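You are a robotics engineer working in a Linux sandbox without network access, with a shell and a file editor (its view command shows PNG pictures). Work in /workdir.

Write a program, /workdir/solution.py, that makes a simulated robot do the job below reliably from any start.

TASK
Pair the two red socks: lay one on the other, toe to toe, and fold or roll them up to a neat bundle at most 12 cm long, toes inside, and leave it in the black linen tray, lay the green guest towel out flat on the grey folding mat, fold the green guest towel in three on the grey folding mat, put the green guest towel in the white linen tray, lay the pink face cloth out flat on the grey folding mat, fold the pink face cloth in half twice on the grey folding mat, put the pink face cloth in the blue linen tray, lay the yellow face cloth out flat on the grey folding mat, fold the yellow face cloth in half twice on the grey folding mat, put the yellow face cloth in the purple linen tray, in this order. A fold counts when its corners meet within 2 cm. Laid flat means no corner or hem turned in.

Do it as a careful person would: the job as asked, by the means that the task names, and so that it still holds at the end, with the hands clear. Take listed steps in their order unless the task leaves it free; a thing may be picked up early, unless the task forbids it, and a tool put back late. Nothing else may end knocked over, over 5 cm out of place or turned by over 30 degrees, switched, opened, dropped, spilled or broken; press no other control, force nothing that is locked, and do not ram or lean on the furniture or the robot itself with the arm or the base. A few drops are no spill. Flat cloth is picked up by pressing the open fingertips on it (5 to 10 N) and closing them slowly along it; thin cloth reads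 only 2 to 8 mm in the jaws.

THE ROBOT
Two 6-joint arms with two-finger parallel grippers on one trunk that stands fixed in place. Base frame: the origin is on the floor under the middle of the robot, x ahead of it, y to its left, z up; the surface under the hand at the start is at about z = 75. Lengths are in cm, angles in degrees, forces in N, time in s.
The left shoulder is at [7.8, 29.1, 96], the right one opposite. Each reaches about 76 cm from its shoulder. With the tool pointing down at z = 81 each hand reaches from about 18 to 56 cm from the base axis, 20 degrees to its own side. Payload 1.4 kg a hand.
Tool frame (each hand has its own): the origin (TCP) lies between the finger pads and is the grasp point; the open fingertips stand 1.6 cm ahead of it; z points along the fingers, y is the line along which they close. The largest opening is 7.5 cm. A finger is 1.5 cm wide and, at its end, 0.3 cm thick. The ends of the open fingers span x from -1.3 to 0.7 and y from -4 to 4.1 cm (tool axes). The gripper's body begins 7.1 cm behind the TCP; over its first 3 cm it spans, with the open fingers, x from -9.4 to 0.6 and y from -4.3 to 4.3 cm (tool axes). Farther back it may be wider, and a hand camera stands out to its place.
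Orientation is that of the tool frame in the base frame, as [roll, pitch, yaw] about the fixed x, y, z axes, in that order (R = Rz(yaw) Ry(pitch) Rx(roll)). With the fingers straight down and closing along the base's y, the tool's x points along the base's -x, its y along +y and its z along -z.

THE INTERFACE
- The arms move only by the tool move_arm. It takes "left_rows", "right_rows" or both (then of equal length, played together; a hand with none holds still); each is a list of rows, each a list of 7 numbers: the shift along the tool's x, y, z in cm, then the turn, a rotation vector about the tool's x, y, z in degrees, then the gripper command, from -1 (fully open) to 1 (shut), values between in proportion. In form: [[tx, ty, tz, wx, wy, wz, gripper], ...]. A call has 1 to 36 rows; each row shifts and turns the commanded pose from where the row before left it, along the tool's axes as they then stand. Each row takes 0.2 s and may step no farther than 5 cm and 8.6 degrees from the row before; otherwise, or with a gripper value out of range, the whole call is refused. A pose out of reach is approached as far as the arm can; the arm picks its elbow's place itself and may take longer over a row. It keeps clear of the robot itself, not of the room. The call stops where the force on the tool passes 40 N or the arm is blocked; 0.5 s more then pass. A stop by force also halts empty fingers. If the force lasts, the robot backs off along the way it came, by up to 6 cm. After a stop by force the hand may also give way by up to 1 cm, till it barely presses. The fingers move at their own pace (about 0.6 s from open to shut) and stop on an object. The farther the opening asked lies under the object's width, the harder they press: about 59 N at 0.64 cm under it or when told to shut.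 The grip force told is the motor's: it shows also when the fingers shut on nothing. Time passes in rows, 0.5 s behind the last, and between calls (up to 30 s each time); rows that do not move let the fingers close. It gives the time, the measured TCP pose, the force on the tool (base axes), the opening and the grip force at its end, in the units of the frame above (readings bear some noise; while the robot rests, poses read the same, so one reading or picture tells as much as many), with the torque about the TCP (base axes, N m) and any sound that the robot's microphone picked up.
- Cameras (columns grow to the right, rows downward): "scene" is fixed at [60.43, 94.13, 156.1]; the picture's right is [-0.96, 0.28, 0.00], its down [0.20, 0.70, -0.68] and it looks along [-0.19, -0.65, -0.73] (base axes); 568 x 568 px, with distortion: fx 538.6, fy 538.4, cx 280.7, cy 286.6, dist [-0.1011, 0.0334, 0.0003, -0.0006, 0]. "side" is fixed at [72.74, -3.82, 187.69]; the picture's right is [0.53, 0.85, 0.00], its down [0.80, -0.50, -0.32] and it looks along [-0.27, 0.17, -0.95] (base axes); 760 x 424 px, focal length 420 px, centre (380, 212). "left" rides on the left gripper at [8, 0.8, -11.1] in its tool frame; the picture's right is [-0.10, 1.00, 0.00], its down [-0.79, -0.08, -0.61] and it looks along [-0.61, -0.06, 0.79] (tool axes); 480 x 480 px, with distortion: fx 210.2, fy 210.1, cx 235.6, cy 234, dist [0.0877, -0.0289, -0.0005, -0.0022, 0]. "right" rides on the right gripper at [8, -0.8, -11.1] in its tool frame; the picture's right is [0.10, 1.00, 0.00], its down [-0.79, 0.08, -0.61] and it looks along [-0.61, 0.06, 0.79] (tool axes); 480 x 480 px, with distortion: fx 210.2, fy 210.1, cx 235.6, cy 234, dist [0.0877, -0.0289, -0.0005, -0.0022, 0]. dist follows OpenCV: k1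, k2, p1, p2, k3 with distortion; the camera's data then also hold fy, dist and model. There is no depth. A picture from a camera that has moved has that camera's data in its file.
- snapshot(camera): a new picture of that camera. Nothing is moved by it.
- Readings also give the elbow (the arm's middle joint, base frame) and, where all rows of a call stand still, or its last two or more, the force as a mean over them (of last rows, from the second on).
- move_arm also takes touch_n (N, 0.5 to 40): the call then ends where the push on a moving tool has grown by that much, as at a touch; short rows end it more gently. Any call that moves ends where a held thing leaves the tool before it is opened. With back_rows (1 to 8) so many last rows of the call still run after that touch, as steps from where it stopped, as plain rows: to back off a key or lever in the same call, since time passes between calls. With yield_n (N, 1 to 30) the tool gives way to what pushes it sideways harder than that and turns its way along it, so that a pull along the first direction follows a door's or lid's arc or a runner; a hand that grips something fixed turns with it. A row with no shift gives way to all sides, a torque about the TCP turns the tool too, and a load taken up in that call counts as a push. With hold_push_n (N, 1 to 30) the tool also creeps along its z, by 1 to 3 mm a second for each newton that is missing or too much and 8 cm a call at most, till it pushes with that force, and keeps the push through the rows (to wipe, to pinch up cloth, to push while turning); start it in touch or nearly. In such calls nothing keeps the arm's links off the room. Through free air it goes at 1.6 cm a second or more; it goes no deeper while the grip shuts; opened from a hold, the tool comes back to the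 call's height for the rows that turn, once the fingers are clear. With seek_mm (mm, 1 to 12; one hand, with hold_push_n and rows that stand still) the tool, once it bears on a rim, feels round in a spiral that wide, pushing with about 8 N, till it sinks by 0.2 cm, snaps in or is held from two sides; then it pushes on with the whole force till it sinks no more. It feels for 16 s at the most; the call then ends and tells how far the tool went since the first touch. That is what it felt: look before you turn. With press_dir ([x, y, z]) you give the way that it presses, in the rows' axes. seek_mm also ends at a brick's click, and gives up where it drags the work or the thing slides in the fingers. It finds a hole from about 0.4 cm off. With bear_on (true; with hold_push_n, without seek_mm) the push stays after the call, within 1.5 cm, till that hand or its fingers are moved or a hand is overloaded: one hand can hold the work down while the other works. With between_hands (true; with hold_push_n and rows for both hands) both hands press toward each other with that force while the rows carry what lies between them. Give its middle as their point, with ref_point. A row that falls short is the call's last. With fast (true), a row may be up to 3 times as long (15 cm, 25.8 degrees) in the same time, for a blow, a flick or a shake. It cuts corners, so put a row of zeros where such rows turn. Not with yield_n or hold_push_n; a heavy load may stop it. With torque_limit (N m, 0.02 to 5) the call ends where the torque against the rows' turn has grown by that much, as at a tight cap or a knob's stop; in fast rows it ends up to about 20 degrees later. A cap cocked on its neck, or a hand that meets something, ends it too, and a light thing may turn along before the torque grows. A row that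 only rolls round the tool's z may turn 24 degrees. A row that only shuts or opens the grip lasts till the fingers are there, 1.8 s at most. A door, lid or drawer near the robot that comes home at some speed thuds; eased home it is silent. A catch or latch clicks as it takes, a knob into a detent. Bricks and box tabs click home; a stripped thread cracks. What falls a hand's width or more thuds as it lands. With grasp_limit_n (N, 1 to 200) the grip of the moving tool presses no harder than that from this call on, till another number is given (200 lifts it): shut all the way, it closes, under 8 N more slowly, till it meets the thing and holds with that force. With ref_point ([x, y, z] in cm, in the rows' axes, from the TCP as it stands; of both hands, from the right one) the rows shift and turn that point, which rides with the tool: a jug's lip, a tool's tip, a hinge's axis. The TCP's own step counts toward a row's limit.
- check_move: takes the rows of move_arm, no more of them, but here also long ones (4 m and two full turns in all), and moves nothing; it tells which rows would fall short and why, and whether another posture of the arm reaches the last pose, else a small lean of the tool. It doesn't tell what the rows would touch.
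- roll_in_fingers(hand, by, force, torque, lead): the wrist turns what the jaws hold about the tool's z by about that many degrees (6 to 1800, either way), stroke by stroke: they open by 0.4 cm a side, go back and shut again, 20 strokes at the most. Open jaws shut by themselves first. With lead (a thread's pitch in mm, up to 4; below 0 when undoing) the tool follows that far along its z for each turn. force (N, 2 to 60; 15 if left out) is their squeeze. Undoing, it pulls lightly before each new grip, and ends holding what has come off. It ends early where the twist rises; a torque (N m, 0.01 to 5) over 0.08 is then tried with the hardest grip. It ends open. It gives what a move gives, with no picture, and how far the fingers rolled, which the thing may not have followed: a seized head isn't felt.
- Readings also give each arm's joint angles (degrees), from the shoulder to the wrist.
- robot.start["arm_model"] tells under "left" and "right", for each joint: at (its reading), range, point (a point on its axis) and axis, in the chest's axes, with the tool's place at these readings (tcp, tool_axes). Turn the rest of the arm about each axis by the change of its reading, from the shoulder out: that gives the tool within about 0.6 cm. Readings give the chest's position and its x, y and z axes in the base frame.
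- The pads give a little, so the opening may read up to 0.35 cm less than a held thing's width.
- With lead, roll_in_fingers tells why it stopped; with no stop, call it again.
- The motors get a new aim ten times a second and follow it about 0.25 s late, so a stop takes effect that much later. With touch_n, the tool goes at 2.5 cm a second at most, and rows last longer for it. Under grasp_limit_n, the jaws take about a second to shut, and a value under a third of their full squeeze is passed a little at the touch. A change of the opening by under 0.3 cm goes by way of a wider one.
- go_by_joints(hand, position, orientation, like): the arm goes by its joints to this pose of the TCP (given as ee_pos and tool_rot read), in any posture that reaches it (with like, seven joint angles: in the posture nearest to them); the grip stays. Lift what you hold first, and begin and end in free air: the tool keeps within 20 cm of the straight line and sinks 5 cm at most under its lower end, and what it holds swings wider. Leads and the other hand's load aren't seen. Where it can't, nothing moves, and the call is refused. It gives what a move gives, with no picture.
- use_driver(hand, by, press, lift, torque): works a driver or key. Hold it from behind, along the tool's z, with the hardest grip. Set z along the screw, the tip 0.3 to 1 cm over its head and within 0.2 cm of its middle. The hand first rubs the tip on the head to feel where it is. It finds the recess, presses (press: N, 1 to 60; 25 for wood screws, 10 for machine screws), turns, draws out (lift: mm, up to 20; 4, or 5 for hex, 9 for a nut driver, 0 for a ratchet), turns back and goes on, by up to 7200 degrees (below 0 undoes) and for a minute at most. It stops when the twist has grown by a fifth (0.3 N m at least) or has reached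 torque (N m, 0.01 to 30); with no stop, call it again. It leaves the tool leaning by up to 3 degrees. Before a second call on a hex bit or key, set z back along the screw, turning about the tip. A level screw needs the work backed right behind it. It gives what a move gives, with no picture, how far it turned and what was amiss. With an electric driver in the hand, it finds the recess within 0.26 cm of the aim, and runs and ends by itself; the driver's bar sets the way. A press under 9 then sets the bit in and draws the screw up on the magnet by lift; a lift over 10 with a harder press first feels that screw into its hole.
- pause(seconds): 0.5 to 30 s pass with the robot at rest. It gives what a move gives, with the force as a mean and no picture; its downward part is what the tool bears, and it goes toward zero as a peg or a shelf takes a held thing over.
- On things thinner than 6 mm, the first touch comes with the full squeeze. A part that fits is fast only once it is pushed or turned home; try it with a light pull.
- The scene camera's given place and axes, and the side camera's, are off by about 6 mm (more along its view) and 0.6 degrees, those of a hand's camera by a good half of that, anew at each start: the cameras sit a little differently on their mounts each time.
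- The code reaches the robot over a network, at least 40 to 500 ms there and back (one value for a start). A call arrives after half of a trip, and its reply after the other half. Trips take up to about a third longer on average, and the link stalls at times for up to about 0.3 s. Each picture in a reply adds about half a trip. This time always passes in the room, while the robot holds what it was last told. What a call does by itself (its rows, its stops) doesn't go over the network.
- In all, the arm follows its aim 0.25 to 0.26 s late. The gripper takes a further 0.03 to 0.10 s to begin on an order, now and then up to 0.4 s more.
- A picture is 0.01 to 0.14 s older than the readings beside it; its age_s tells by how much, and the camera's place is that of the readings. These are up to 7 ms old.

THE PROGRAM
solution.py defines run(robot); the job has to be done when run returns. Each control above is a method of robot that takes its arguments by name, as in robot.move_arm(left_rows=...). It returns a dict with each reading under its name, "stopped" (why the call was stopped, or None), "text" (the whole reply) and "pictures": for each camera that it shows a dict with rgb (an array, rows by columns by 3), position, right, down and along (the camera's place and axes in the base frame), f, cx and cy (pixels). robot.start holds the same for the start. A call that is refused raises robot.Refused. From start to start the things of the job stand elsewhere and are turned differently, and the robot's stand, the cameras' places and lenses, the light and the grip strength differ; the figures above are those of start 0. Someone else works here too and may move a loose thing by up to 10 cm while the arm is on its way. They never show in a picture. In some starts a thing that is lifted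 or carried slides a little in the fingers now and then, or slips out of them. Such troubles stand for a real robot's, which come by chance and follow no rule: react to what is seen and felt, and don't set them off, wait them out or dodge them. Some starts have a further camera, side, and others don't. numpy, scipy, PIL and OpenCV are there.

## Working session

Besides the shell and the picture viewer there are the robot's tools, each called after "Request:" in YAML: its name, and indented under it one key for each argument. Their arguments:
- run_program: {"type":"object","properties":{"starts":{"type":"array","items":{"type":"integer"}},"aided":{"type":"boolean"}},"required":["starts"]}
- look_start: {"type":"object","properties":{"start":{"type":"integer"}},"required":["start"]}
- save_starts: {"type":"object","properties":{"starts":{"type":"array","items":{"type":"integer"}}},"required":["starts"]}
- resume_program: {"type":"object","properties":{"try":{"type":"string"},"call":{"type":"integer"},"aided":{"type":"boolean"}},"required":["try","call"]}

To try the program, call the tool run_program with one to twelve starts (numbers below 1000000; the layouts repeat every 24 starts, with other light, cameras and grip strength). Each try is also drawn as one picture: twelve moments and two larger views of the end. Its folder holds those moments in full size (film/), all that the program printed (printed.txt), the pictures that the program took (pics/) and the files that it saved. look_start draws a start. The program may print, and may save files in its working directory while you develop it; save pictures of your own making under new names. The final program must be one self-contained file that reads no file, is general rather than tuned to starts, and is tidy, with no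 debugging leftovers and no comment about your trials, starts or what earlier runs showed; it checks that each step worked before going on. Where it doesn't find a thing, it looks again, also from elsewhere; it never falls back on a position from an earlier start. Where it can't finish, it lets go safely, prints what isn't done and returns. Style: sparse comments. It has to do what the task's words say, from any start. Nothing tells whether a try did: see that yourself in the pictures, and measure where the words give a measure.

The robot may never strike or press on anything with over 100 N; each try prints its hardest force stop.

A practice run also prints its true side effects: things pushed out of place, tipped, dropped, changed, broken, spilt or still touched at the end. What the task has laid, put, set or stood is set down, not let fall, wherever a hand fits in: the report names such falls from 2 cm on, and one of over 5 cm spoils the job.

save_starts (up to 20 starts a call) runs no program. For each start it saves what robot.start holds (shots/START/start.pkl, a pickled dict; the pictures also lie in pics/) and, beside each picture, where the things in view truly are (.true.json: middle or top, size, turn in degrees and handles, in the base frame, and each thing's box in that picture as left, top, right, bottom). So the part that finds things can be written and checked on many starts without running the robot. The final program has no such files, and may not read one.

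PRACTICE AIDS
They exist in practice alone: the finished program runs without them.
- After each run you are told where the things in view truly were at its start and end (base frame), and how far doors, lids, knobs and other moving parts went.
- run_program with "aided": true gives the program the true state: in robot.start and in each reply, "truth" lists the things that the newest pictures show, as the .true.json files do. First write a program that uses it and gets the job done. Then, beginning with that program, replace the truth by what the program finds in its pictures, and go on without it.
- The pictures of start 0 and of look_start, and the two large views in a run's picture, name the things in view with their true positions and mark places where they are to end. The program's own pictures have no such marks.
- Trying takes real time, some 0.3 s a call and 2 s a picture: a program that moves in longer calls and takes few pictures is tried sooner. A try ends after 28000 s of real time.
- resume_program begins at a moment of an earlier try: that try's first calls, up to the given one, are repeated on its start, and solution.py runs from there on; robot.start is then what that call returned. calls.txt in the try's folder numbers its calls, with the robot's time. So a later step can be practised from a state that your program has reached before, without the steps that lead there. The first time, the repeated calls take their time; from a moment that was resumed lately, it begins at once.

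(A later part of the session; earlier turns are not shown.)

Request:
run_program:
  starts: [1,6,10,13,14,18,25,30,34,37,38,23]
  aided: true

```text
start 1: the program ran to its end; ended at 49 s after 43 calls; force stops 0; side effects: none; picture: runs/005_start1/film.png
truly, at the start (base frame, cm): linen sock top [70.8, 32.0, 75.4], turned -168.0 degrees; red sock middle [25.7, -1.5, 75.7], its own corners (two of the hem, then the upper outer ends) [[19.5, -14.6, 75.8], [32.0, -3.4, 75.8], [27.8, 13.6, 75.8], [22.4, 11.9, 76.0]], the middle of its top edge [24.7, -4.2, 75.4], 100% lying open; red sock middle [42.1, 5.1, 75.7], its own corners (two of the hem, then the upper outer ends) [[35.1, -7.7, 75.8], [48.3, 2.8, 75.8], [45.1, 20.0, 75.8], [39.6, 18.6, 76.0]], the middle of its top edge [40.9, 2.5, 75.4], 100% lying open; green guest towel middle [60.0, 10.7, 77.8], its own corners [[60.6, 17.4, 75.3], [68.4, 11.6, 75.8], [52.4, -0.5, 75.4], [63.4, 16.9, 80.5]], 22% lying open; grey folding mat top [34.0, 2.2, 75.3], turned 90.0 degrees; linen towel top [32.3, 33.0, 75.4], turned -88.0 degrees; pink face cloth middle [38.4, -30.9, 77.1], its own corners [[31.6, -25.2, 76.1], [35.1, -32.7, 75.3], [32.4, -38.1, 80.0], [35.8, -23.2, 76.5]], 26% lying open; linen pink top [24.3, 53.9, 75.4], turned -87.0 degrees; yellow face cloth middle [60.1, -23.4, 76.6], its own corners [[68.0, -17.3, 76.1], [67.1, -27.6, 75.3], [61.1, -35.6, 75.3], [62.2, -13.3, 75.3]], 35% lying open; linen yellow top [44.0, 51.4, 75.4], turned -90.0 degrees; white linen tray middle [32.3, 33.0, 76.5], turned -88.0 degrees; purple linen tray middle [44.0, 51.4, 76.5], turned -90.0 degrees; blue linen tray middle [24.3, 53.9, 76.5], turned -87.0 degrees
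truly, at the end (base frame, cm): linen sock top [70.8, 32.0, 75.4], turned -168.0 degrees; red sock middle [27.8, 0.3, 77.0], its own corners (two of the hem, then the upper outer ends) [[27.3, -1.5, 77.5], [31.7, -3.2, 75.7], [29.0, 1.2, 78.9], [28.0, 1.4, 80.3]], the middle of its top edge [24.6, -3.2, 76.3], 37% lying open; red sock middle [27.1, -0.4, 77.3], its own corners (two of the hem, then the upper outer ends) [[27.6, -4.7, 78.3], [29.4, -3.4, 75.9], [30.6, -2.7, 80.0], [26.5, -4.5, 80.1]], the middle of its top edge [24.6, 0.4, 76.3], 29% lying open; green guest towel middle [60.0, 10.7, 77.8], its own corners [[60.6, 17.4, 75.3], [68.4, 11.6, 75.8], [52.4, -0.5, 75.4], [63.4, 16.9, 80.5]], 22% lying open; grey folding mat top [34.0, 2.2, 75.3], turned 90.0 degrees; linen towel top [32.3, 33.0, 75.4], turned -88.0 degrees; pink face cloth middle [38.4, -30.9, 77.1], its own corners [[31.6, -25.2, 76.1], [35.1, -32.7, 75.3], [32.4, -38.1, 80.0], [35.8, -23.2, 76.5]], 26% lying open; linen pink top [24.3, 53.9, 75.4], turned -87.0 degrees; yellow face cloth middle [60.1, -23.4, 76.6], its own corners [[68.0, -17.3, 76.1], [67.1, -27.6, 75.3], [61.1, -35.6, 75.3], [62.2, -13.3, 75.3]], 35% lying open; linen yellow top [44.0, 51.4, 75.4], turned -90.0 degrees; blue linen tray middle [24.3, 53.9, 76.5], turned -87.0 degrees; white linen tray middle [32.3, 33.0, 76.5], turned -88.0 degrees; purple linen tray middle [44.0, 51.4, 76.5], turned -90.0 degrees; address label middle [37.5, 68.0, 82.5], turned -90.0 degrees; label feeder middle [40.1, 68.0, 78.7], turned -90.0 degrees

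start 6: the program ran to its end; ended at 45 s after 38 calls; force stops 0; side effects: none; picture: runs/005_start6/film.png
truly, at the start (base frame, cm): linen sock top [67.7, 37.3, 75.4], turned 50.0 degrees; red sock middle [27.4, 6.4, 75.7], its own corners (two of the hem, then the upper outer ends) [[20.0, -6.1, 75.8], [33.5, 3.9, 75.8], [30.8, 21.3, 75.8], [25.3, 20.0, 76.0]], the middle of its top edge [26.2, 3.8, 75.4], 100% lying open; red sock middle [43.3, 4.6, 75.7], its own corners (two of the hem, then the upper outer ends) [[37.3, -8.6, 75.8], [49.7, 2.8, 75.8], [45.3, 19.7, 75.8], [39.9, 18.0, 76.0]], the middle of its top edge [42.4, 1.9, 75.4], 100% lying open; green guest towel middle [61.6, 10.4, 77.0], its own corners [[64.8, 16.6, 75.3], [71.1, 9.1, 75.9], [53.0, 2.0, 75.4], [52.2, 19.9, 75.3]], 31% lying open; grey folding mat top [34.0, 2.2, 75.3], turned 90.0 degrees; linen towel top [32.4, 32.9, 75.4], turned -89.0 degrees; pink face cloth middle [38.7, -31.2, 76.9], its own corners [[31.1, -26.3, 76.1], [35.8, -33.5, 75.3], [35.4, -41.9, 75.2], [34.2, -23.3, 76.7]], 29% lying open; linen pink top [26.0, 51.4, 75.4], turned -90.0 degrees; yellow face cloth middle [61.5, -16.1, 76.5], its own corners [[70.2, -10.9, 75.7], [68.1, -21.3, 75.3], [60.7, -28.5, 75.3], [64.8, -6.6, 75.3]], 36% lying open; linen yellow top [44.5, 51.8, 75.4], turned -91.0 degrees; white linen tray middle [32.4, 32.9, 76.5], turned -89.0 degrees; blue linen tray middle [26.0, 51.4, 76.5], turned -90.0 degrees
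truly, at the end (base frame, cm): linen sock top [67.7, 37.3, 75.4], turned 50.0 degrees; red sock middle [27.8, 4.1, 76.1], its own corners (two of the hem, then the upper outer ends) [[20.4, -5.1, 75.7], [33.5, 5.7, 75.6], [32.8, 1.9, 77.0], [27.9, 1.4, 77.7]], the middle of its top edge [26.1, 5.2, 75.4], 73% lying open; red sock middle [27.0, 3.5, 76.2], its own corners (two of the hem, then the upper outer ends) [[20.5, -3.9, 76.6], [31.4, 6.4, 75.8], [33.5, 0.5, 76.4], [29.1, -0.8, 76.8]], the middle of its top edge [24.8, 5.5, 75.5], 68% lying open; green guest towel middle [61.6, 10.4, 77.0], its own corners [[64.8, 16.6, 75.3], [71.1, 9.1, 75.9], [53.0, 2.0, 75.4], [52.2, 19.9, 75.3]], 31% lying open; grey folding mat top [34.0, 2.2, 75.3], turned 90.0 degrees; linen towel top [32.4, 32.9, 75.4], turned -89.0 degrees; pink face cloth middle [38.7, -31.2, 76.9], its own corners [[31.1, -26.3, 76.1], [35.8, -33.5, 75.3], [35.4, -41.9, 75.2], [34.2, -23.3, 76.7]], 29% lying open; linen pink top [26.0, 51.4, 75.4], turned -90.0 degrees; yellow face cloth middle [61.5, -16.1, 76.5], its own corners [[70.2, -10.9, 75.7], [68.1, -21.3, 75.3], [60.7, -28.5, 75.3], [64.8, -6.6, 75.3]], 36% lying open; linen yellow top [44.5, 51.8, 75.4], turned -91.0 degrees; blue linen tray middle [26.0, 51.4, 76.5], turned -90.0 degrees; white linen tray middle [32.4, 32.9, 76.5], turned -89.0 degrees; address label middle [37.5, 68.0, 82.5], turned -90.0 degrees; purple linen tray middle [44.5, 51.8, 76.5], turned -91.0 degrees; label feeder middle [40.1, 68.0, 78.7], turned -90.0 degrees

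start 10: the program ran to its end; ended at 50 s after 38 calls; force stops 0; side effects: none; picture: runs/005_start10/film.png
truly, at the start (base frame, cm): linen sock top [68.3, 40.1, 75.4], turned -150.0 degrees; red sock middle [28.4, 4.6, 75.7], its own corners (two of the hem, then the upper outer ends) [[21.3, -8.2, 75.8], [34.5, 2.2, 75.8], [31.6, 19.4, 75.8], [26.0, 18.1, 76.0]], the middle of its top edge [27.2, 1.9, 75.4], 100% lying open; red sock middle [43.4, 1.7, 75.7], its own corners (two of the hem, then the upper outer ends) [[37.3, -11.5, 75.8], [49.8, -0.1, 75.8], [45.4, 16.8, 75.9], [40.0, 15.1, 76.0]], the middle of its top edge [42.5, -1.0, 75.4], 100% lying open; green guest towel middle [63.1, 10.9, 77.0], its own corners [[68.0, 19.6, 75.3], [72.8, 9.4, 75.8], [54.8, 3.1, 75.4], [52.6, 20.2, 75.3]], 33% lying open; grey folding mat top [34.0, 2.2, 75.3], turned 90.0 degrees; linen towel top [33.0, 33.7, 75.4], turned -90.0 degrees; pink face cloth middle [33.1, -30.9, 77.1], its own corners [[25.9, -24.8, 76.2], [29.5, -32.3, 75.3], [30.2, -43.0, 76.3], [29.3, -23.8, 76.9]], 28% lying open; linen pink top [24.0, 55.0, 75.4], turned -92.0 degrees; yellow face cloth middle [59.9, -18.0, 76.9], its own corners [[69.4, -17.6, 77.1], [65.0, -24.5, 76.4], [54.9, -29.8, 76.3], [63.8, -10.3, 75.3]], 30% lying open; linen yellow top [45.0, 51.6, 75.4], turned -89.0 degrees; white linen tray middle [33.0, 33.7, 76.5], turned -90.0 degrees; blue linen tray middle [24.0, 55.0, 76.5], turned -92.0 degrees; purple linen tray middle [45.0, 51.6, 76.5], turned -89.0 degrees
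truly, at the end (base frame, cm): linen sock top [68.3, 40.1, 75.4], turned -150.0 degrees; red sock middle [28.7, 3.0, 76.2], its own corners (two of the hem, then the upper outer ends) [[21.6, -6.8, 75.8], [34.4, 4.3, 75.6], [33.3, 6.9, 78.6], [28.5, 6.4, 78.6]], the middle of its top edge [27.0, 3.6, 75.4], 69% lying open; red sock middle [28.3, 2.4, 76.2], its own corners (two of the hem, then the upper outer ends) [[21.8, -5.3, 76.1], [32.6, 5.7, 75.8], [33.8, 2.5, 76.9], [29.9, 2.0, 78.3]], the middle of its top edge [26.4, 4.4, 75.6], 62% lying open; green guest towel middle [63.1, 10.9, 77.0], its own corners [[68.0, 19.6, 75.3], [72.8, 9.4, 75.8], [54.8, 3.1, 75.4], [52.6, 20.2, 75.3]], 33% lying open; grey folding mat top [34.0, 2.2, 75.3], turned 90.0 degrees; linen towel top [33.0, 33.7, 75.4], turned -90.0 degrees; pink face cloth middle [33.1, -30.9, 77.1], its own corners [[25.9, -24.8, 76.2], [29.5, -32.3, 75.3], [30.2, -43.0, 76.3], [29.3, -23.8, 76.9]], 28% lying open; linen pink top [24.0, 55.0, 75.4], turned -92.0 degrees; yellow face cloth middle [59.9, -18.0, 76.9], its own corners [[69.4, -17.6, 77.1], [65.0, -24.5, 76.4], [54.9, -29.8, 76.3], [63.8, -10.3, 75.3]], 30% lying open; linen yellow top [45.0, 51.6, 75.4], turned -89.0 degrees; blue linen tray middle [24.0, 55.0, 76.5], turned -92.0 degrees; white linen tray middle [33.0, 33.7, 76.5], turned -90.0 degrees; address label middle [37.5, 68.0, 82.5], turned -90.0 degrees; purple linen tray middle [45.0, 51.6, 76.5], turned -89.0 degrees; label feeder middle [40.1, 68.0, 78.7], turned -90.0 degrees

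start 13: the program ran to its end; ended at 70 s after 43 calls; force stops 0; side effects: none; picture: runs/005_start13/film.png
truly, at the start (base frame, cm): linen sock top [64.7, 34.2, 75.4], turned -98.0 degrees; red sock middle [25.4, 6.0, 75.7], its own corners (two of the hem, then the upper outer ends) [[18.9, -7.1, 75.8], [31.7, 3.9, 75.8], [27.9, 21.0, 75.8], [22.4, 19.4, 76.0]], the middle of its top edge [24.4, 3.3, 75.4], 100% lying open; red sock middle [41.3, -0.7, 75.7], its own corners (two of the hem, then the upper outer ends) [[34.7, -13.7, 75.8], [47.6, -2.8, 75.8], [43.9, 14.3, 75.8], [38.4, 12.8, 76.0]], the middle of its top edge [40.2, -3.3, 75.4], 100% lying open; green guest towel middle [59.1, 10.0, 77.7], its own corners [[61.0, 18.8, 75.3], [67.5, 10.4, 75.6], [50.9, -0.5, 75.7], [62.5, 16.3, 80.3]], 22% lying open; grey folding mat top [34.0, 2.2, 75.3], turned 90.0 degrees; linen towel top [33.0, 33.7, 75.4], turned -90.0 degrees; pink face cloth middle [36.1, -31.5, 77.0], its own corners [[28.5, -26.5, 76.0], [33.1, -33.5, 75.3], [30.7, -41.2, 77.1], [32.5, -22.3, 76.7]], 29% lying open; linen pink top [23.8, 53.1, 75.4], turned -89.0 degrees; yellow face cloth middle [60.9, -16.2, 76.9], its own corners [[70.7, -14.7, 76.9], [66.8, -21.4, 75.4], [56.6, -28.0, 76.3], [64.2, -8.7, 75.4]], 31% lying open; linen yellow top [42.9, 51.9, 75.4], turned -91.0 degrees; white linen tray middle [33.0, 33.7, 76.5], turned -90.0 degrees; blue linen tray middle [23.8, 53.1, 76.5], turned -89.0 degrees
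truly, at the end (base frame, cm): linen sock top [64.7, 34.2, 75.4], turned -98.0 degrees; red sock middle [26.0, 4.6, 76.3], its own corners (two of the hem, then the upper outer ends) [[19.2, -5.9, 75.7], [31.6, 5.5, 75.9], [28.3, 9.2, 78.5], [27.1, 9.0, 78.2]], the middle of its top edge [24.3, 4.7, 75.4], 71% lying open; red sock middle [25.1, 4.4, 76.8], its own corners (two of the hem, then the upper outer ends) [[19.0, -4.3, 76.1], [29.5, 7.0, 75.8], [29.5, 8.7, 78.9], [25.5, 8.6, 79.8]], the middle of its top edge [23.2, 5.6, 75.4], 54% lying open; green guest towel middle [59.1, 10.0, 77.7], its own corners [[61.0, 18.8, 75.3], [67.5, 10.4, 75.6], [50.9, -0.5, 75.7], [62.5, 16.3, 80.3]], 22% lying open; grey folding mat top [34.0, 2.2, 75.3], turned 90.0 degrees; linen towel top [33.0, 33.7, 75.4], turned -90.0 degrees; pink face cloth middle [36.1, -31.5, 77.0], its own corners [[28.5, -26.5, 76.0], [33.1, -33.5, 75.3], [30.7, -41.2, 77.1], [32.5, -22.3, 76.7]], 29% lying open; linen pink top [23.8, 53.1, 75.4], turned -89.0 degrees; yellow face cloth middle [60.9, -16.2, 76.9], its own corners [[70.7, -14.7, 76.9], [66.8, -21.4, 75.4], [56.6, -28.0, 76.3], [64.2, -8.7, 75.4]], 31% lying open; linen yellow top [42.9, 51.9, 75.4], turned -91.0 degrees; blue linen tray middle [23.8, 53.1, 76.5], turned -89.0 degrees; white linen tray middle [33.0, 33.7, 76.5], turned -90.0 degrees; purple linen tray middle [42.9, 51.9, 76.5], turned -91.0 degrees; address label middle [37.5, 68.0, 82.5], turned -90.0 degrees; label feeder middle [40.1, 68.0, 78.7], turned -90.0 degrees

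start 14: the program ran to its end; ended at 56 s after 38 calls; force stops 0; side effects: none; picture: runs/005_start14/film.png
truly, at the start (base frame, cm): linen sock top [65.9, 35.9, 75.4], turned 130.0 degrees; red sock middle [27.0, 2.8, 75.7], its own corners (two of the hem, then the upper outer ends) [[19.9, -10.0, 75.8], [33.1, 0.4, 75.8], [30.2, 17.6, 75.8], [24.6, 16.3, 76.0]], the middle of its top edge [25.8, 0.2, 75.4], 100% lying open; red sock middle [42.9, -1.9, 75.7], its own corners (two of the hem, then the upper outer ends) [[36.2, -14.8, 75.8], [49.1, -4.0, 75.8], [45.6, 13.1, 75.9], [40.1, 11.6, 76.0]], the middle of its top edge [41.8, -4.5, 75.4], 100% lying open; green guest towel middle [61.7, 7.5, 77.1], its own corners [[64.1, 15.4, 75.3], [71.1, 8.0, 75.7], [54.6, -2.3, 75.4], [50.3, 15.1, 75.6]], 32% lying open; grey folding mat top [34.0, 2.2, 75.3], turned 90.0 degrees; linen towel top [33.0, 33.7, 75.4], turned -90.0 degrees; pink face cloth middle [35.2, -30.4, 77.7], its own corners [[29.1, -22.9, 75.9], [31.4, -31.5, 75.3], [40.0, -32.8, 77.8], [34.1, -20.9, 76.0]], 22% lying open; linen pink top [24.4, 56.0, 75.4], turned -87.0 degrees; yellow face cloth middle [60.7, -23.0, 76.9], its own corners [[70.9, -19.5, 76.4], [66.7, -28.5, 75.3], [57.1, -34.9, 75.8], [64.2, -14.9, 75.3]], 34% lying open; linen yellow top [42.8, 51.8, 75.4], turned -87.0 degrees; white linen tray middle [33.0, 33.7, 76.5], turned -90.0 degrees; purple linen tray middle [42.8, 51.8, 76.5], turned -87.0 degrees
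truly, at the end (base frame, cm): linen sock top [65.9, 35.9, 75.4], turned 130.0 degrees; red sock middle [27.7, 0.1, 76.3], its own corners (two of the hem, then the upper outer ends) [[20.3, -9.0, 75.8], [33.2, 2.0, 75.5], [33.3, 1.9, 78.2], [28.5, 0.9, 79.3]], the middle of its top edge [25.8, 1.4, 75.4], 68% lying open; red sock middle [27.9, -0.1, 76.3], its own corners (two of the hem, then the upper outer ends) [[20.9, -7.5, 76.1], [32.0, 3.8, 75.8], [34.9, -0.6, 77.1], [30.9, 0.6, 78.2]], the middle of its top edge [25.5, 2.7, 75.6], 63% lying open; green guest towel middle [61.7, 7.5, 77.1], its own corners [[64.1, 15.4, 75.3], [71.1, 8.0, 75.7], [54.6, -2.3, 75.4], [50.3, 15.1, 75.6]], 32% lying open; grey folding mat top [34.0, 2.2, 75.3], turned 90.0 degrees; linen towel top [33.0, 33.7, 75.4], turned -90.0 degrees; pink face cloth middle [35.2, -30.4, 77.7], its own corners [[29.1, -22.9, 75.9], [31.4, -31.5, 75.3], [40.0, -32.8, 77.8], [34.1, -20.9, 76.0]], 22% lying open; linen pink top [24.4, 56.0, 75.4], turned -87.0 degrees; yellow face cloth middle [60.7, -23.0, 76.9], its own corners [[70.9, -19.5, 76.4], [66.7, -28.5, 75.3], [57.1, -34.9, 75.8], [64.2, -14.9, 75.3]], 34% lying open; linen yellow top [42.8, 51.8, 75.4], turned -87.0 degrees; blue linen tray middle [24.4, 56.0, 76.5], turned -87.0 degrees; white linen tray middle [33.0, 33.7, 76.5], turned -90.0 degrees; purple linen tray middle [42.8, 51.8, 76.5], turned -87.0 degrees; address label middle [37.5, 68.0, 82.5], turned -90.0 degrees; label feeder middle [40.1, 68.0, 78.7], turned -90.0 degrees

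start 18: the program ran to its end; ended at 49 s after 43 calls; force stops 0; side effects: none; picture: runs/005_start18/film.png
truly, at the start (base frame, cm): linen sock top [63.3, 36.0, 75.4], turned -4.0 degrees; red sock middle [26.7, 4.3, 75.7], its own corners (two of the hem, then the upper outer ends) [[18.1, -7.4, 75.8], [32.5, 1.2, 75.8], [31.7, 18.7, 75.8], [26.0, 18.1, 76.0]], the middle of its top edge [25.2, 1.9, 75.4], 100% lying open; red sock middle [43.9, 3.7, 75.7], its own corners (two of the hem, then the upper outer ends) [[38.1, -9.6, 75.8], [50.3, 1.9, 75.8], [45.7, 18.8, 75.8], [40.3, 16.9, 76.0]], the middle of its top edge [43.0, 1.0, 75.4], 100% lying open; green guest towel middle [61.9, 12.3, 77.7], its own corners [[62.3, 18.9, 75.3], [70.3, 13.4, 75.8], [54.6, 1.3, 75.4], [64.0, 16.9, 80.9]], 23% lying open; grey folding mat top [34.0, 2.2, 75.3], turned 90.0 degrees; linen towel top [33.0, 33.7, 75.4], turned -90.0 degrees; pink face cloth middle [34.5, -31.0, 77.2], its own corners [[30.5, -22.5, 76.1], [31.2, -31.4, 75.3], [28.7, -37.0, 80.0], [34.1, -21.0, 75.4]], 28% lying open; linen pink top [24.1, 53.1, 75.4], turned -87.0 degrees; yellow face cloth middle [60.0, -20.8, 76.9], its own corners [[68.8, -15.9, 77.3], [68.0, -23.4, 75.5], [60.4, -33.7, 76.9], [60.7, -12.7, 75.3]], 32% lying open; linen yellow top [44.0, 51.4, 75.4], turned -90.0 degrees; white linen tray middle [33.0, 33.7, 76.5], turned -90.0 degrees; purple linen tray middle [44.0, 51.4, 76.5], turned -90.0 degrees; blue linen tray middle [24.1, 53.1, 76.5], turned -87.0 degrees; black linen tray middle [63.3, 36.0, 76.5], turned -4.0 degrees
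truly, at the end (base frame, cm): linen sock top [63.3, 36.0, 75.4], turned -4.0 degrees; red sock middle [26.7, 2.4, 76.2], its own corners (two of the hem, then the upper outer ends) [[18.5, -6.9, 75.8], [32.6, 2.4, 75.7], [30.9, 6.8, 78.1], [27.6, 7.1, 78.8]], the middle of its top edge [25.2, 2.8, 75.4], 70% lying open; red sock middle [27.4, 2.4, 76.7], its own corners (two of the hem, then the upper outer ends) [[19.4, -5.3, 76.1], [32.1, 3.7, 76.2], [32.3, 6.5, 78.5], [29.7, 5.7, 78.1]], the middle of its top edge [25.6, 3.6, 75.8], 56% lying open; green guest towel middle [61.9, 12.3, 77.7], its own corners [[62.3, 18.9, 75.3], [70.3, 13.4, 75.8], [54.6, 1.3, 75.4], [64.0, 16.9, 80.9]], 23% lying open; grey folding mat top [34.0, 2.2, 75.3], turned 90.0 degrees; linen towel top [33.0, 33.7, 75.4], turned -90.0 degrees; pink face cloth middle [34.5, -31.0, 77.2], its own corners [[30.5, -22.5, 76.1], [31.2, -31.4, 75.3], [28.7, -37.0, 80.0], [34.1, -21.0, 75.4]], 28% lying open; linen pink top [24.1, 53.1, 75.4], turned -87.0 degrees; yellow face cloth middle [60.0, -20.8, 76.9], its own corners [[68.8, -15.9, 77.3], [68.0, -23.4, 75.5], [60.4, -33.7, 76.9], [60.7, -12.7, 75.3]], 32% lying open; linen yellow top [44.0, 51.4, 75.4], turned -90.0 degrees; blue linen tray middle [24.1, 53.1, 76.5], turned -87.0 degrees; white linen tray middle [33.0, 33.7, 76.5], turned -90.0 degrees; purple linen tray middle [44.0, 51.4, 76.5], turned -90.0 degrees; address label middle [37.5, 68.0, 82.5], turned -90.0 degrees; label feeder middle [40.1, 68.0, 78.7], turned -90.0 degrees

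start 25: the program ran to its end; ended at 96 s after 60 calls; force stops 0; side effects: none; picture: runs/005_start25/film.png
truly, at the start (base frame, cm): linen sock top [70.8, 32.0, 75.4], turned -168.0 degrees; red sock middle [25.7, -1.5, 75.7], its own corners (two of the hem, then the upper outer ends) [[19.5, -14.6, 75.8], [32.0, -3.4, 75.8], [27.8, 13.6, 75.8], [22.4, 11.9, 76.0]], the middle of its top edge [24.7, -4.2, 75.4], 100% lying open; red sock middle [42.1, 5.1, 75.7], its own corners (two of the hem, then the upper outer ends) [[35.1, -7.7, 75.8], [48.3, 2.8, 75.8], [45.1, 20.0, 75.8], [39.6, 18.6, 76.0]], the middle of its top edge [40.9, 2.5, 75.4], 100% lying open; green guest towel middle [60.0, 10.7, 77.8], its own corners [[60.6, 17.4, 75.3], [68.4, 11.6, 75.8], [52.4, -0.5, 75.4], [63.4, 16.9, 80.5]], 22% lying open; grey folding mat top [34.0, 2.2, 75.3], turned 90.0 degrees; linen towel top [32.3, 33.0, 75.4], turned -88.0 degrees; pink face cloth middle [38.4, -30.9, 77.1], its own corners [[31.6, -25.2, 76.1], [35.1, -32.7, 75.3], [32.5, -38.1, 80.0], [35.8, -23.2, 76.5]], 26% lying open; linen pink top [24.3, 53.9, 75.4], turned -87.0 degrees; yellow face cloth middle [60.1, -23.4, 76.6], its own corners [[68.0, -17.2, 76.1], [67.1, -27.5, 75.3], [61.1, -35.6, 75.3], [62.3, -13.3, 75.3]], 35% lying open; linen yellow top [44.0, 51.4, 75.4], turned -90.0 degrees; white linen tray middle [32.3, 33.0, 76.5], turned -88.0 degrees
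truly, at the end (base frame, cm): linen sock top [70.8, 32.0, 75.4], turned -168.0 degrees; red sock middle [25.7, -1.5, 75.7], its own corners (two of the hem, then the upper outer ends) [[19.5, -14.6, 75.8], [32.0, -3.4, 75.8], [27.8, 13.6, 75.8], [22.4, 11.9, 76.0]], the middle of its top edge [24.7, -4.2, 75.4], 100% lying open; red sock middle [35.8, 30.5, 76.6], its own corners (two of the hem, then the upper outer ends) [[32.3, 27.0, 75.6], [40.0, 26.8, 75.5], [39.3, 33.5, 75.6], [34.7, 34.2, 75.8]], the middle of its top edge [33.9, 28.0, 77.5], 45% lying open; green guest towel middle [60.0, 10.7, 77.8], its own corners [[60.6, 17.4, 75.3], [68.4, 11.6, 75.8], [52.4, -0.5, 75.4], [63.4, 16.9, 80.5]], 22% lying open; grey folding mat top [34.0, 2.2, 75.3], turned 90.0 degrees; linen towel top [32.3, 33.0, 75.4], turned -88.0 degrees; pink face cloth middle [35.5, -12.0, 77.8], its own corners [[32.7, -3.4, 75.6], [30.7, -13.1, 75.6], [27.9, -16.1, 75.6], [37.8, -3.7, 75.7]], 27% lying open; linen pink top [24.3, 53.9, 75.4], turned -87.0 degrees; yellow face cloth middle [60.1, -23.4, 76.6], its own corners [[68.0, -17.2, 76.1], [67.1, -27.5, 75.3], [61.1, -35.6, 75.3], [62.3, -13.3, 75.3]], 35% lying open; linen yellow top [44.0, 51.4, 75.4], turned -90.0 degrees; blue linen tray middle [24.3, 53.9, 76.5], turned -87.0 degrees; white linen tray middle [32.3, 33.0, 76.5], turned -88.0 degrees; purple linen tray middle [44.0, 51.4, 76.5], turned -90.0 degrees; address label middle [37.5, 68.0, 82.5], turned -90.0 degrees; label feeder middle [40.1, 68.0, 78.7], turned -90.0 degrees

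start 30: the program ran to its end; ended at 83 s after 56 calls; force stops 0; side effects: none; picture: runs/005_start30/film.png
truly, at the start (base frame, cm): linen sock top [67.7, 37.4, 75.4], turned 50.0 degrees; red sock middle [27.4, 6.4, 75.7], its own corners (two of the hem, then the upper outer ends) [[20.0, -6.1, 75.8], [33.5, 4.0, 75.8], [30.8, 21.3, 75.8], [25.3, 20.0, 76.0]], the middle of its top edge [26.1, 3.9, 75.4], 100% lying open; red sock middle [43.3, 4.6, 75.7], its own corners (two of the hem, then the upper outer ends) [[37.3, -8.6, 75.8], [49.7, 2.8, 75.8], [45.3, 19.7, 75.8], [39.9, 18.0, 76.0]], the middle of its top edge [42.4, 1.9, 75.4], 100% lying open; green guest towel middle [61.6, 10.4, 77.0], its own corners [[64.8, 16.6, 75.3], [71.1, 9.2, 75.9], [53.0, 2.0, 75.4], [52.2, 19.9, 75.3]], 31% lying open; grey folding mat top [34.0, 2.2, 75.3], turned 90.0 degrees; linen towel top [32.4, 32.9, 75.4], turned -89.0 degrees; pink face cloth middle [38.7, -31.1, 76.9], its own corners [[31.2, -26.3, 76.1], [35.8, -33.5, 75.3], [35.5, -41.9, 75.2], [34.2, -23.3, 76.7]], 29% lying open; linen pink top [26.0, 51.4, 75.4], turned -90.0 degrees; yellow face cloth middle [61.5, -16.1, 76.5], its own corners [[70.2, -10.9, 75.7], [68.1, -21.2, 75.3], [60.7, -28.5, 75.3], [64.8, -6.5, 75.3]], 36% lying open; linen yellow top [44.5, 51.8, 75.4], turned -91.0 degrees; white linen tray middle [32.4, 32.9, 76.5], turned -89.0 degrees; blue linen tray middle [26.0, 51.4, 76.5], turned -90.0 degrees
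truly, at the end (base frame, cm): linen sock top [67.7, 37.4, 75.4], turned 50.0 degrees; red sock middle [29.3, 6.4, 76.1], its own corners (two of the hem, then the upper outer ends) [[22.8, 1.1, 75.5], [35.8, 5.6, 76.1], [31.9, 12.3, 75.7], [26.0, 11.3, 75.6]], the middle of its top edge [29.3, 8.2, 76.5], 52% lying open; red sock middle [36.3, 32.5, 76.5], its own corners (two of the hem, then the upper outer ends) [[30.8, 28.7, 75.8], [41.2, 27.7, 76.4], [38.0, 35.1, 75.5], [34.5, 33.9, 75.6]], the middle of its top edge [34.4, 28.7, 77.4], 49% lying open; green guest towel middle [61.6, 10.4, 77.0], its own corners [[64.8, 16.6, 75.3], [71.1, 9.2, 75.9], [53.0, 2.0, 75.4], [52.2, 19.9, 75.3]], 31% lying open; grey folding mat top [34.0, 2.2, 75.3], turned 90.0 degrees; linen towel top [32.4, 32.9, 75.4], turned -89.0 degrees; pink face cloth middle [26.3, 1.6, 76.4], its own corners [[38.2, 0.7, 76.4], [25.6, -15.4, 75.6], [29.2, 0.4, 75.6], [24.2, 19.0, 75.7]], 66% lying open; linen pink top [26.0, 51.4, 75.4], turned -90.0 degrees; yellow face cloth middle [61.5, -16.1, 76.5], its own corners [[70.2, -10.9, 75.7], [68.1, -21.2, 75.3], [60.7, -28.5, 75.3], [64.8, -6.5, 75.3]], 36% lying open; linen yellow top [44.5, 51.8, 75.4], turned -91.0 degrees; blue linen tray middle [26.0, 51.4, 76.5], turned -90.0 degrees; white linen tray middle [32.4, 32.9, 76.5], turned -89.0 degrees; address label middle [37.5, 68.0, 82.5], turned -90.0 degrees; purple linen tray middle [44.5, 51.8, 76.5], turned -91.0 degrees; label feeder middle [40.1, 68.0, 78.7], turned -90.0 degrees

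start 34: the program ran to its end; ended at 86 s after 56 calls; force stops 0; side effects: none; picture: runs/005_start34/film.png
truly, at the start (base frame, cm): linen sock top [68.3, 40.1, 75.4], turned -150.0 degrees; red sock middle [28.4, 4.6, 75.7], its own corners (two of the hem, then the upper outer ends) [[21.3, -8.2, 75.8], [34.5, 2.2, 75.8], [31.6, 19.4, 75.8], [26.0, 18.1, 76.0]], the middle of its top edge [27.2, 1.9, 75.4], 100% lying open; red sock middle [43.4, 1.7, 75.7], its own corners (two of the hem, then the upper outer ends) [[37.3, -11.5, 75.8], [49.8, -0.1, 75.8], [45.4, 16.8, 75.9], [40.0, 15.1, 76.0]], the middle of its top edge [42.5, -1.0, 75.4], 100% lying open; green guest towel middle [63.1, 10.9, 77.0], its own corners [[68.0, 19.6, 75.3], [72.8, 9.4, 75.8], [54.8, 3.1, 75.4], [52.6, 20.2, 75.3]], 33% lying open; grey folding mat top [34.0, 2.2, 75.3], turned 90.0 degrees; linen towel top [33.0, 33.7, 75.4], turned -90.0 degrees; pink face cloth middle [33.1, -30.9, 77.1], its own corners [[25.9, -24.8, 76.2], [29.5, -32.3, 75.3], [30.2, -43.0, 76.3], [29.3, -23.8, 76.9]], 28% lying open; linen pink top [24.0, 55.0, 75.4], turned -92.0 degrees; yellow face cloth middle [59.9, -18.0, 76.9], its own corners [[69.4, -17.6, 77.1], [65.0, -24.5, 76.4], [54.9, -29.8, 76.3], [63.8, -10.3, 75.3]], 30% lying open; linen yellow top [45.0, 51.6, 75.4], turned -89.0 degrees; white linen tray middle [33.0, 33.7, 76.5], turned -90.0 degrees
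truly, at the end (base frame, cm): linen sock top [68.3, 40.1, 75.4], turned -150.0 degrees; red sock middle [30.3, 1.6, 75.9], its own corners (two of the hem, then the upper outer ends) [[24.7, -1.1, 75.4], [37.1, 0.4, 75.4], [32.4, 9.6, 75.9], [26.8, 8.7, 76.0]], the middle of its top edge [30.9, -2.4, 75.6], 56% lying open; red sock middle [36.6, 33.7, 77.1], its own corners (two of the hem, then the upper outer ends) [[31.5, 33.4, 75.7], [42.6, 35.2, 76.8], [39.0, 33.0, 75.6], [34.7, 34.1, 75.8]], the middle of its top edge [36.2, 35.3, 79.3], 40% lying open; green guest towel middle [63.1, 10.9, 77.0], its own corners [[68.0, 19.6, 75.3], [72.8, 9.4, 75.8], [54.8, 3.1, 75.4], [52.6, 20.2, 75.3]], 33% lying open; grey folding mat top [34.0, 2.2, 75.3], turned 90.0 degrees; linen towel top [33.0, 33.7, 75.4], turned -90.0 degrees; pink face cloth middle [26.1, -2.3, 77.1], its own corners [[26.2, 14.4, 75.6], [32.3, -3.3, 77.3], [24.2, -13.9, 78.9], [32.1, -5.0, 76.9]], 33% lying open; linen pink top [24.0, 55.0, 75.4], turned -92.0 degrees; yellow face cloth middle [59.9, -18.0, 76.9], its own corners [[69.4, -17.6, 77.1], [65.0, -24.5, 76.4], [54.9, -29.8, 76.3], [63.8, -10.3, 75.3]], 30% lying open; linen yellow top [45.0, 51.6, 75.4], turned -89.0 degrees; blue linen tray middle [24.0, 55.0, 76.5], turned -92.0 degrees; white linen tray middle [33.0, 33.7, 76.5], turned -90.0 degrees; address label middle [37.5, 68.0, 82.5], turned -90.0 degrees; purple linen tray middle [45.0, 51.6, 76.5], turned -89.0 degrees; label feeder middle [40.1, 68.0, 78.7], turned -90.0 degrees

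start 37: the program ran to its end; ended at 92 s after 60 calls; force stops 0; side effects: none; picture: runs/005_start37/film.png
truly, at the start (base frame, cm): linen sock top [64.7, 34.2, 75.4], turned -98.0 degrees; red sock middle [25.4, 6.0, 75.7], its own corners (two of the hem, then the upper outer ends) [[18.9, -7.1, 75.8], [31.7, 3.9, 75.8], [27.9, 21.0, 75.8], [22.4, 19.4, 76.0]], the middle of its top edge [24.4, 3.3, 75.4], 100% lying open; red sock middle [41.3, -0.7, 75.7], its own corners (two of the hem, then the upper outer ends) [[34.7, -13.7, 75.8], [47.6, -2.8, 75.8], [43.9, 14.3, 75.8], [38.4, 12.8, 76.0]], the middle of its top edge [40.2, -3.3, 75.4], 100% lying open; green guest towel middle [59.1, 10.0, 77.7], its own corners [[61.0, 18.8, 75.3], [67.5, 10.4, 75.6], [50.9, -0.5, 75.7], [62.5, 16.3, 80.3]], 22% lying open; grey folding mat top [34.0, 2.2, 75.3], turned 90.0 degrees; linen towel top [33.0, 33.7, 75.4], turned -90.0 degrees; pink face cloth middle [36.1, -31.5, 77.0], its own corners [[28.5, -26.5, 76.0], [33.1, -33.5, 75.3], [30.7, -41.2, 77.1], [32.5, -22.3, 76.7]], 29% lying open; linen pink top [23.8, 53.1, 75.4], turned -89.0 degrees; yellow face cloth middle [60.9, -16.2, 76.9], its own corners [[70.7, -14.7, 76.9], [66.8, -21.4, 75.4], [56.6, -28.0, 76.3], [64.2, -8.7, 75.4]], 31% lying open; linen yellow top [42.9, 51.9, 75.4], turned -91.0 degrees; white linen tray middle [33.0, 33.7, 76.5], turned -90.0 degrees; purple linen tray middle [42.9, 51.9, 76.5], turned -91.0 degrees; blue linen tray middle [23.8, 53.1, 76.5], turned -89.0 degrees; black linen tray middle [64.7, 34.2, 76.5], turned -98.0 degrees
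truly, at the end (base frame, cm): linen sock top [64.7, 34.2, 75.4], turned -98.0 degrees; red sock middle [26.5, 4.0, 75.8], its own corners (two of the hem, then the upper outer ends) [[21.6, -2.5, 75.5], [31.6, 0.3, 75.4], [29.4, 14.4, 75.6], [23.7, 12.8, 75.5]], the middle of its top edge [24.9, 0.8, 76.4], 70% lying open; red sock middle [41.0, -2.0, 75.6], its own corners (two of the hem, then the upper outer ends) [[34.8, -15.5, 75.6], [46.8, -4.0, 75.6], [44.4, 12.9, 75.9], [38.6, 11.8, 75.8]], the middle of its top edge [39.6, -4.6, 75.4], 100% lying open; green guest towel middle [26.5, 2.9, 76.2], its own corners [[41.8, -7.4, 75.9], [23.5, -20.1, 76.8], [28.9, 13.3, 76.0], [23.8, 24.8, 76.1]], 73% lying open; grey folding mat top [34.0, 2.2, 75.3], turned 90.0 degrees; linen towel top [33.0, 33.7, 75.4], turned -90.0 degrees; pink face cloth middle [36.1, -31.5, 77.0], its own corners [[28.5, -26.5, 76.0], [33.1, -33.5, 75.3], [30.7, -41.2, 77.1], [32.5, -22.3, 76.7]], 29% lying open; linen pink top [23.8, 53.1, 75.4], turned -89.0 degrees; yellow face cloth middle [60.9, -16.2, 76.9], its own corners [[70.7, -14.7, 76.9], [66.8, -21.4, 75.4], [56.6, -28.0, 76.3], [64.2, -8.7, 75.4]], 31% lying open; linen yellow top [42.9, 51.9, 75.4], turned -91.0 degrees; blue linen tray middle [23.8, 53.1, 76.5], turned -89.0 degrees; white linen tray middle [33.0, 33.7, 76.5], turned -90.0 degrees; purple linen tray middle [42.9, 51.9, 76.5], turned -91.0 degrees; address label middle [37.5, 68.0, 82.5], turned -90.0 degrees; label feeder middle [40.1, 68.0, 78.7], turned -90.0 degrees

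start 38: the program ran to its end; ended at 84 s after 56 calls; force stops 0; side effects: none; picture: runs/005_start38/film.png
truly, at the start (base frame, cm): linen sock top [65.9, 35.8, 75.4], turned 130.0 degrees; red sock middle [27.0, 2.8, 75.7], its own corners (two of the hem, then the upper outer ends) [[19.9, -10.0, 75.8], [33.1, 0.4, 75.8], [30.2, 17.6, 75.8], [24.6, 16.3, 76.0]], the middle of its top edge [25.8, 0.1, 75.4], 100% lying open; red sock middle [42.9, -1.9, 75.7], its own corners (two of the hem, then the upper outer ends) [[36.2, -14.8, 75.8], [49.1, -4.0, 75.8], [45.6, 13.1, 75.9], [40.1, 11.6, 76.0]], the middle of its top edge [41.8, -4.5, 75.4], 100% lying open; green guest towel middle [61.7, 7.5, 77.1], its own corners [[64.1, 15.4, 75.3], [71.2, 7.9, 75.7], [54.6, -2.4, 75.4], [50.3, 15.0, 75.6]], 32% lying open; grey folding mat top [34.0, 2.2, 75.3], turned 90.0 degrees; linen towel top [33.0, 33.7, 75.4], turned -90.0 degrees; pink face cloth middle [35.2, -30.5, 77.7], its own corners [[29.1, -23.0, 75.9], [31.4, -31.5, 75.3], [40.0, -32.8, 77.8], [34.1, -20.9, 76.0]], 22% lying open; linen pink top [24.4, 56.0, 75.4], turned -87.0 degrees; yellow face cloth middle [60.7, -23.0, 76.9], its own corners [[70.9, -19.5, 76.4], [66.7, -28.5, 75.3], [57.1, -35.0, 75.8], [64.2, -15.0, 75.3]], 34% lying open; linen yellow top [42.8, 51.8, 75.4], turned -87.0 degrees; white linen tray middle [33.0, 33.7, 76.5], turned -90.0 degrees
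truly, at the end (base frame, cm): linen sock top [65.9, 35.8, 75.4], turned 130.0 degrees; red sock middle [27.9, 0.5, 75.8], its own corners (two of the hem, then the upper outer ends) [[22.6, -6.1, 75.4], [33.2, -3.0, 75.4], [31.1, 10.3, 75.5], [25.4, 9.6, 75.5]], the middle of its top edge [26.5, -2.8, 76.3], 73% lying open; red sock middle [43.1, -2.6, 75.6], its own corners (two of the hem, then the upper outer ends) [[36.2, -15.1, 75.6], [49.3, -4.8, 75.7], [46.4, 11.7, 76.0], [41.1, 10.7, 76.0]], the middle of its top edge [41.9, -5.2, 75.4], 100% lying open; green guest towel middle [27.7, 2.0, 76.5], its own corners [[35.2, -5.8, 75.6], [22.4, -19.9, 75.9], [31.6, 10.3, 75.6], [22.7, 24.5, 77.9]], 51% lying open; grey folding mat top [34.0, 2.2, 75.3], turned 90.0 degrees; linen towel top [33.0, 33.7, 75.4], turned -90.0 degrees; pink face cloth middle [35.2, -30.5, 77.7], its own corners [[29.1, -23.0, 75.9], [31.4, -31.5, 75.3], [40.0, -32.8, 77.8], [34.1, -20.9, 76.0]], 22% lying open; linen pink top [24.4, 56.0, 75.4], turned -87.0 degrees; yellow face cloth middle [60.7, -23.0, 76.9], its own corners [[70.9, -19.5, 76.4], [66.7, -28.5, 75.3], [57.1, -35.0, 75.8], [64.2, -15.0, 75.3]], 34% lying open; linen yellow top [42.8, 51.8, 75.4], turned -87.0 degrees; blue linen tray middle [24.4, 56.0, 76.5], turned -87.0 degrees; white linen tray middle [33.0, 33.7, 76.5], turned -90.0 degrees; purple linen tray middle [42.8, 51.8, 76.5], turned -87.0 degrees; address label middle [37.5, 68.0, 82.5], turned -90.0 degrees; label feeder middle [40.1, 68.0, 78.7], turned -90.0 degrees

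start 23: the program ran to its end; ended at 111 s after 56 calls; force stops 0; side effects: none; picture: runs/005_start23/film.png
truly, at the start (base frame, cm): linen sock top [69.4, 36.7, 75.4], turned -100.0 degrees; red sock middle [26.6, 0.8, 75.7], its own corners (two of the hem, then the upper outer ends) [[18.2, -11.1, 75.8], [32.5, -2.3, 75.8], [31.4, 15.2, 75.8], [25.7, 14.5, 76.0]], the middle of its top edge [25.2, -1.7, 75.4], 100% lying open; red sock middle [43.4, 3.4, 75.7], its own corners (two of the hem, then the upper outer ends) [[36.9, -9.6, 75.8], [49.7, 1.4, 75.8], [45.7, 18.5, 75.9], [40.2, 16.8, 76.0]], the middle of its top edge [42.4, 0.7, 75.4], 100% lying open; green guest towel middle [62.4, 8.6, 77.1], its own corners [[61.3, 16.9, 75.3], [71.4, 12.4, 76.0], [58.5, -2.8, 75.4], [51.3, 14.0, 75.3]], 29% lying open; grey folding mat top [34.0, 2.2, 75.3], turned 90.0 degrees; linen towel top [33.0, 33.7, 75.4], turned -90.0 degrees; pink face cloth middle [31.9, -29.7, 77.1], its own corners [[24.9, -24.5, 76.3], [29.1, -31.8, 75.3], [26.6, -36.3, 79.6], [28.4, -21.6, 76.6]], 26% lying open; linen pink top [24.7, 52.6, 75.4], turned -91.0 degrees; yellow face cloth middle [59.9, -21.4, 76.5], its own corners [[69.9, -18.4, 76.8], [67.5, -25.4, 75.6], [56.6, -33.6, 75.3], [64.1, -13.3, 75.3]], 38% lying open; linen yellow top [50.2, 52.2, 75.4], turned 0.0 degrees; white linen tray middle [33.0, 33.7, 76.5], turned -90.0 degrees; blue linen tray middle [24.7, 52.6, 76.5], turned -91.0 degrees
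truly, at the end (base frame, cm): linen sock top [69.4, 36.7, 75.4], turned -100.0 degrees; red sock middle [26.6, 0.7, 75.6], its own corners (two of the hem, then the upper outer ends) [[18.1, -11.1, 75.6], [32.6, -2.4, 75.4], [31.4, 15.0, 75.8], [25.9, 13.8, 75.8]], the middle of its top edge [25.2, -1.8, 75.4], 100% lying open; red sock middle [37.6, 33.3, 77.1], its own corners (two of the hem, then the upper outer ends) [[29.1, 32.1, 75.8], [44.2, 32.9, 75.5], [38.6, 35.8, 75.7], [34.4, 35.1, 75.7]], the middle of its top edge [38.6, 31.4, 78.6], 47% lying open; green guest towel middle [25.7, -3.1, 76.4], its own corners [[36.4, -6.3, 75.6], [19.8, -20.8, 75.9], [24.7, 4.0, 75.6], [23.4, 19.2, 75.6]], 59% lying open; grey folding mat top [34.0, 2.2, 75.3], turned 90.0 degrees; linen towel top [33.0, 33.7, 75.4], turned -90.0 degrees; pink face cloth middle [31.9, -29.7, 77.1], its own corners [[24.9, -24.5, 76.3], [29.1, -31.8, 75.3], [26.6, -36.3, 79.6], [28.4, -21.6, 76.6]], 26% lying open; linen pink top [24.7, 52.6, 75.4], turned -91.0 degrees; yellow face cloth middle [59.9, -21.4, 76.5], its own corners [[69.9, -18.4, 76.8], [67.5, -25.4, 75.6], [56.6, -33.6, 75.3], [64.1, -13.3, 75.3]], 38% lying open; linen yellow top [50.2, 52.2, 75.4], turned 0.0 degrees; blue linen tray middle [24.7, 52.6, 76.5], turned -91.0 degrees; white linen tray middle [33.0, 33.7, 76.5], turned -90.0 degrees; address label middle [37.5, 68.0, 82.5], turned -90.0 degrees; label feeder middle [40.1, 68.0, 78.7], turned -90.0 degrees; purple linen tray middle [50.2, 52.2, 76.5], turned 0.0 degrees
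```

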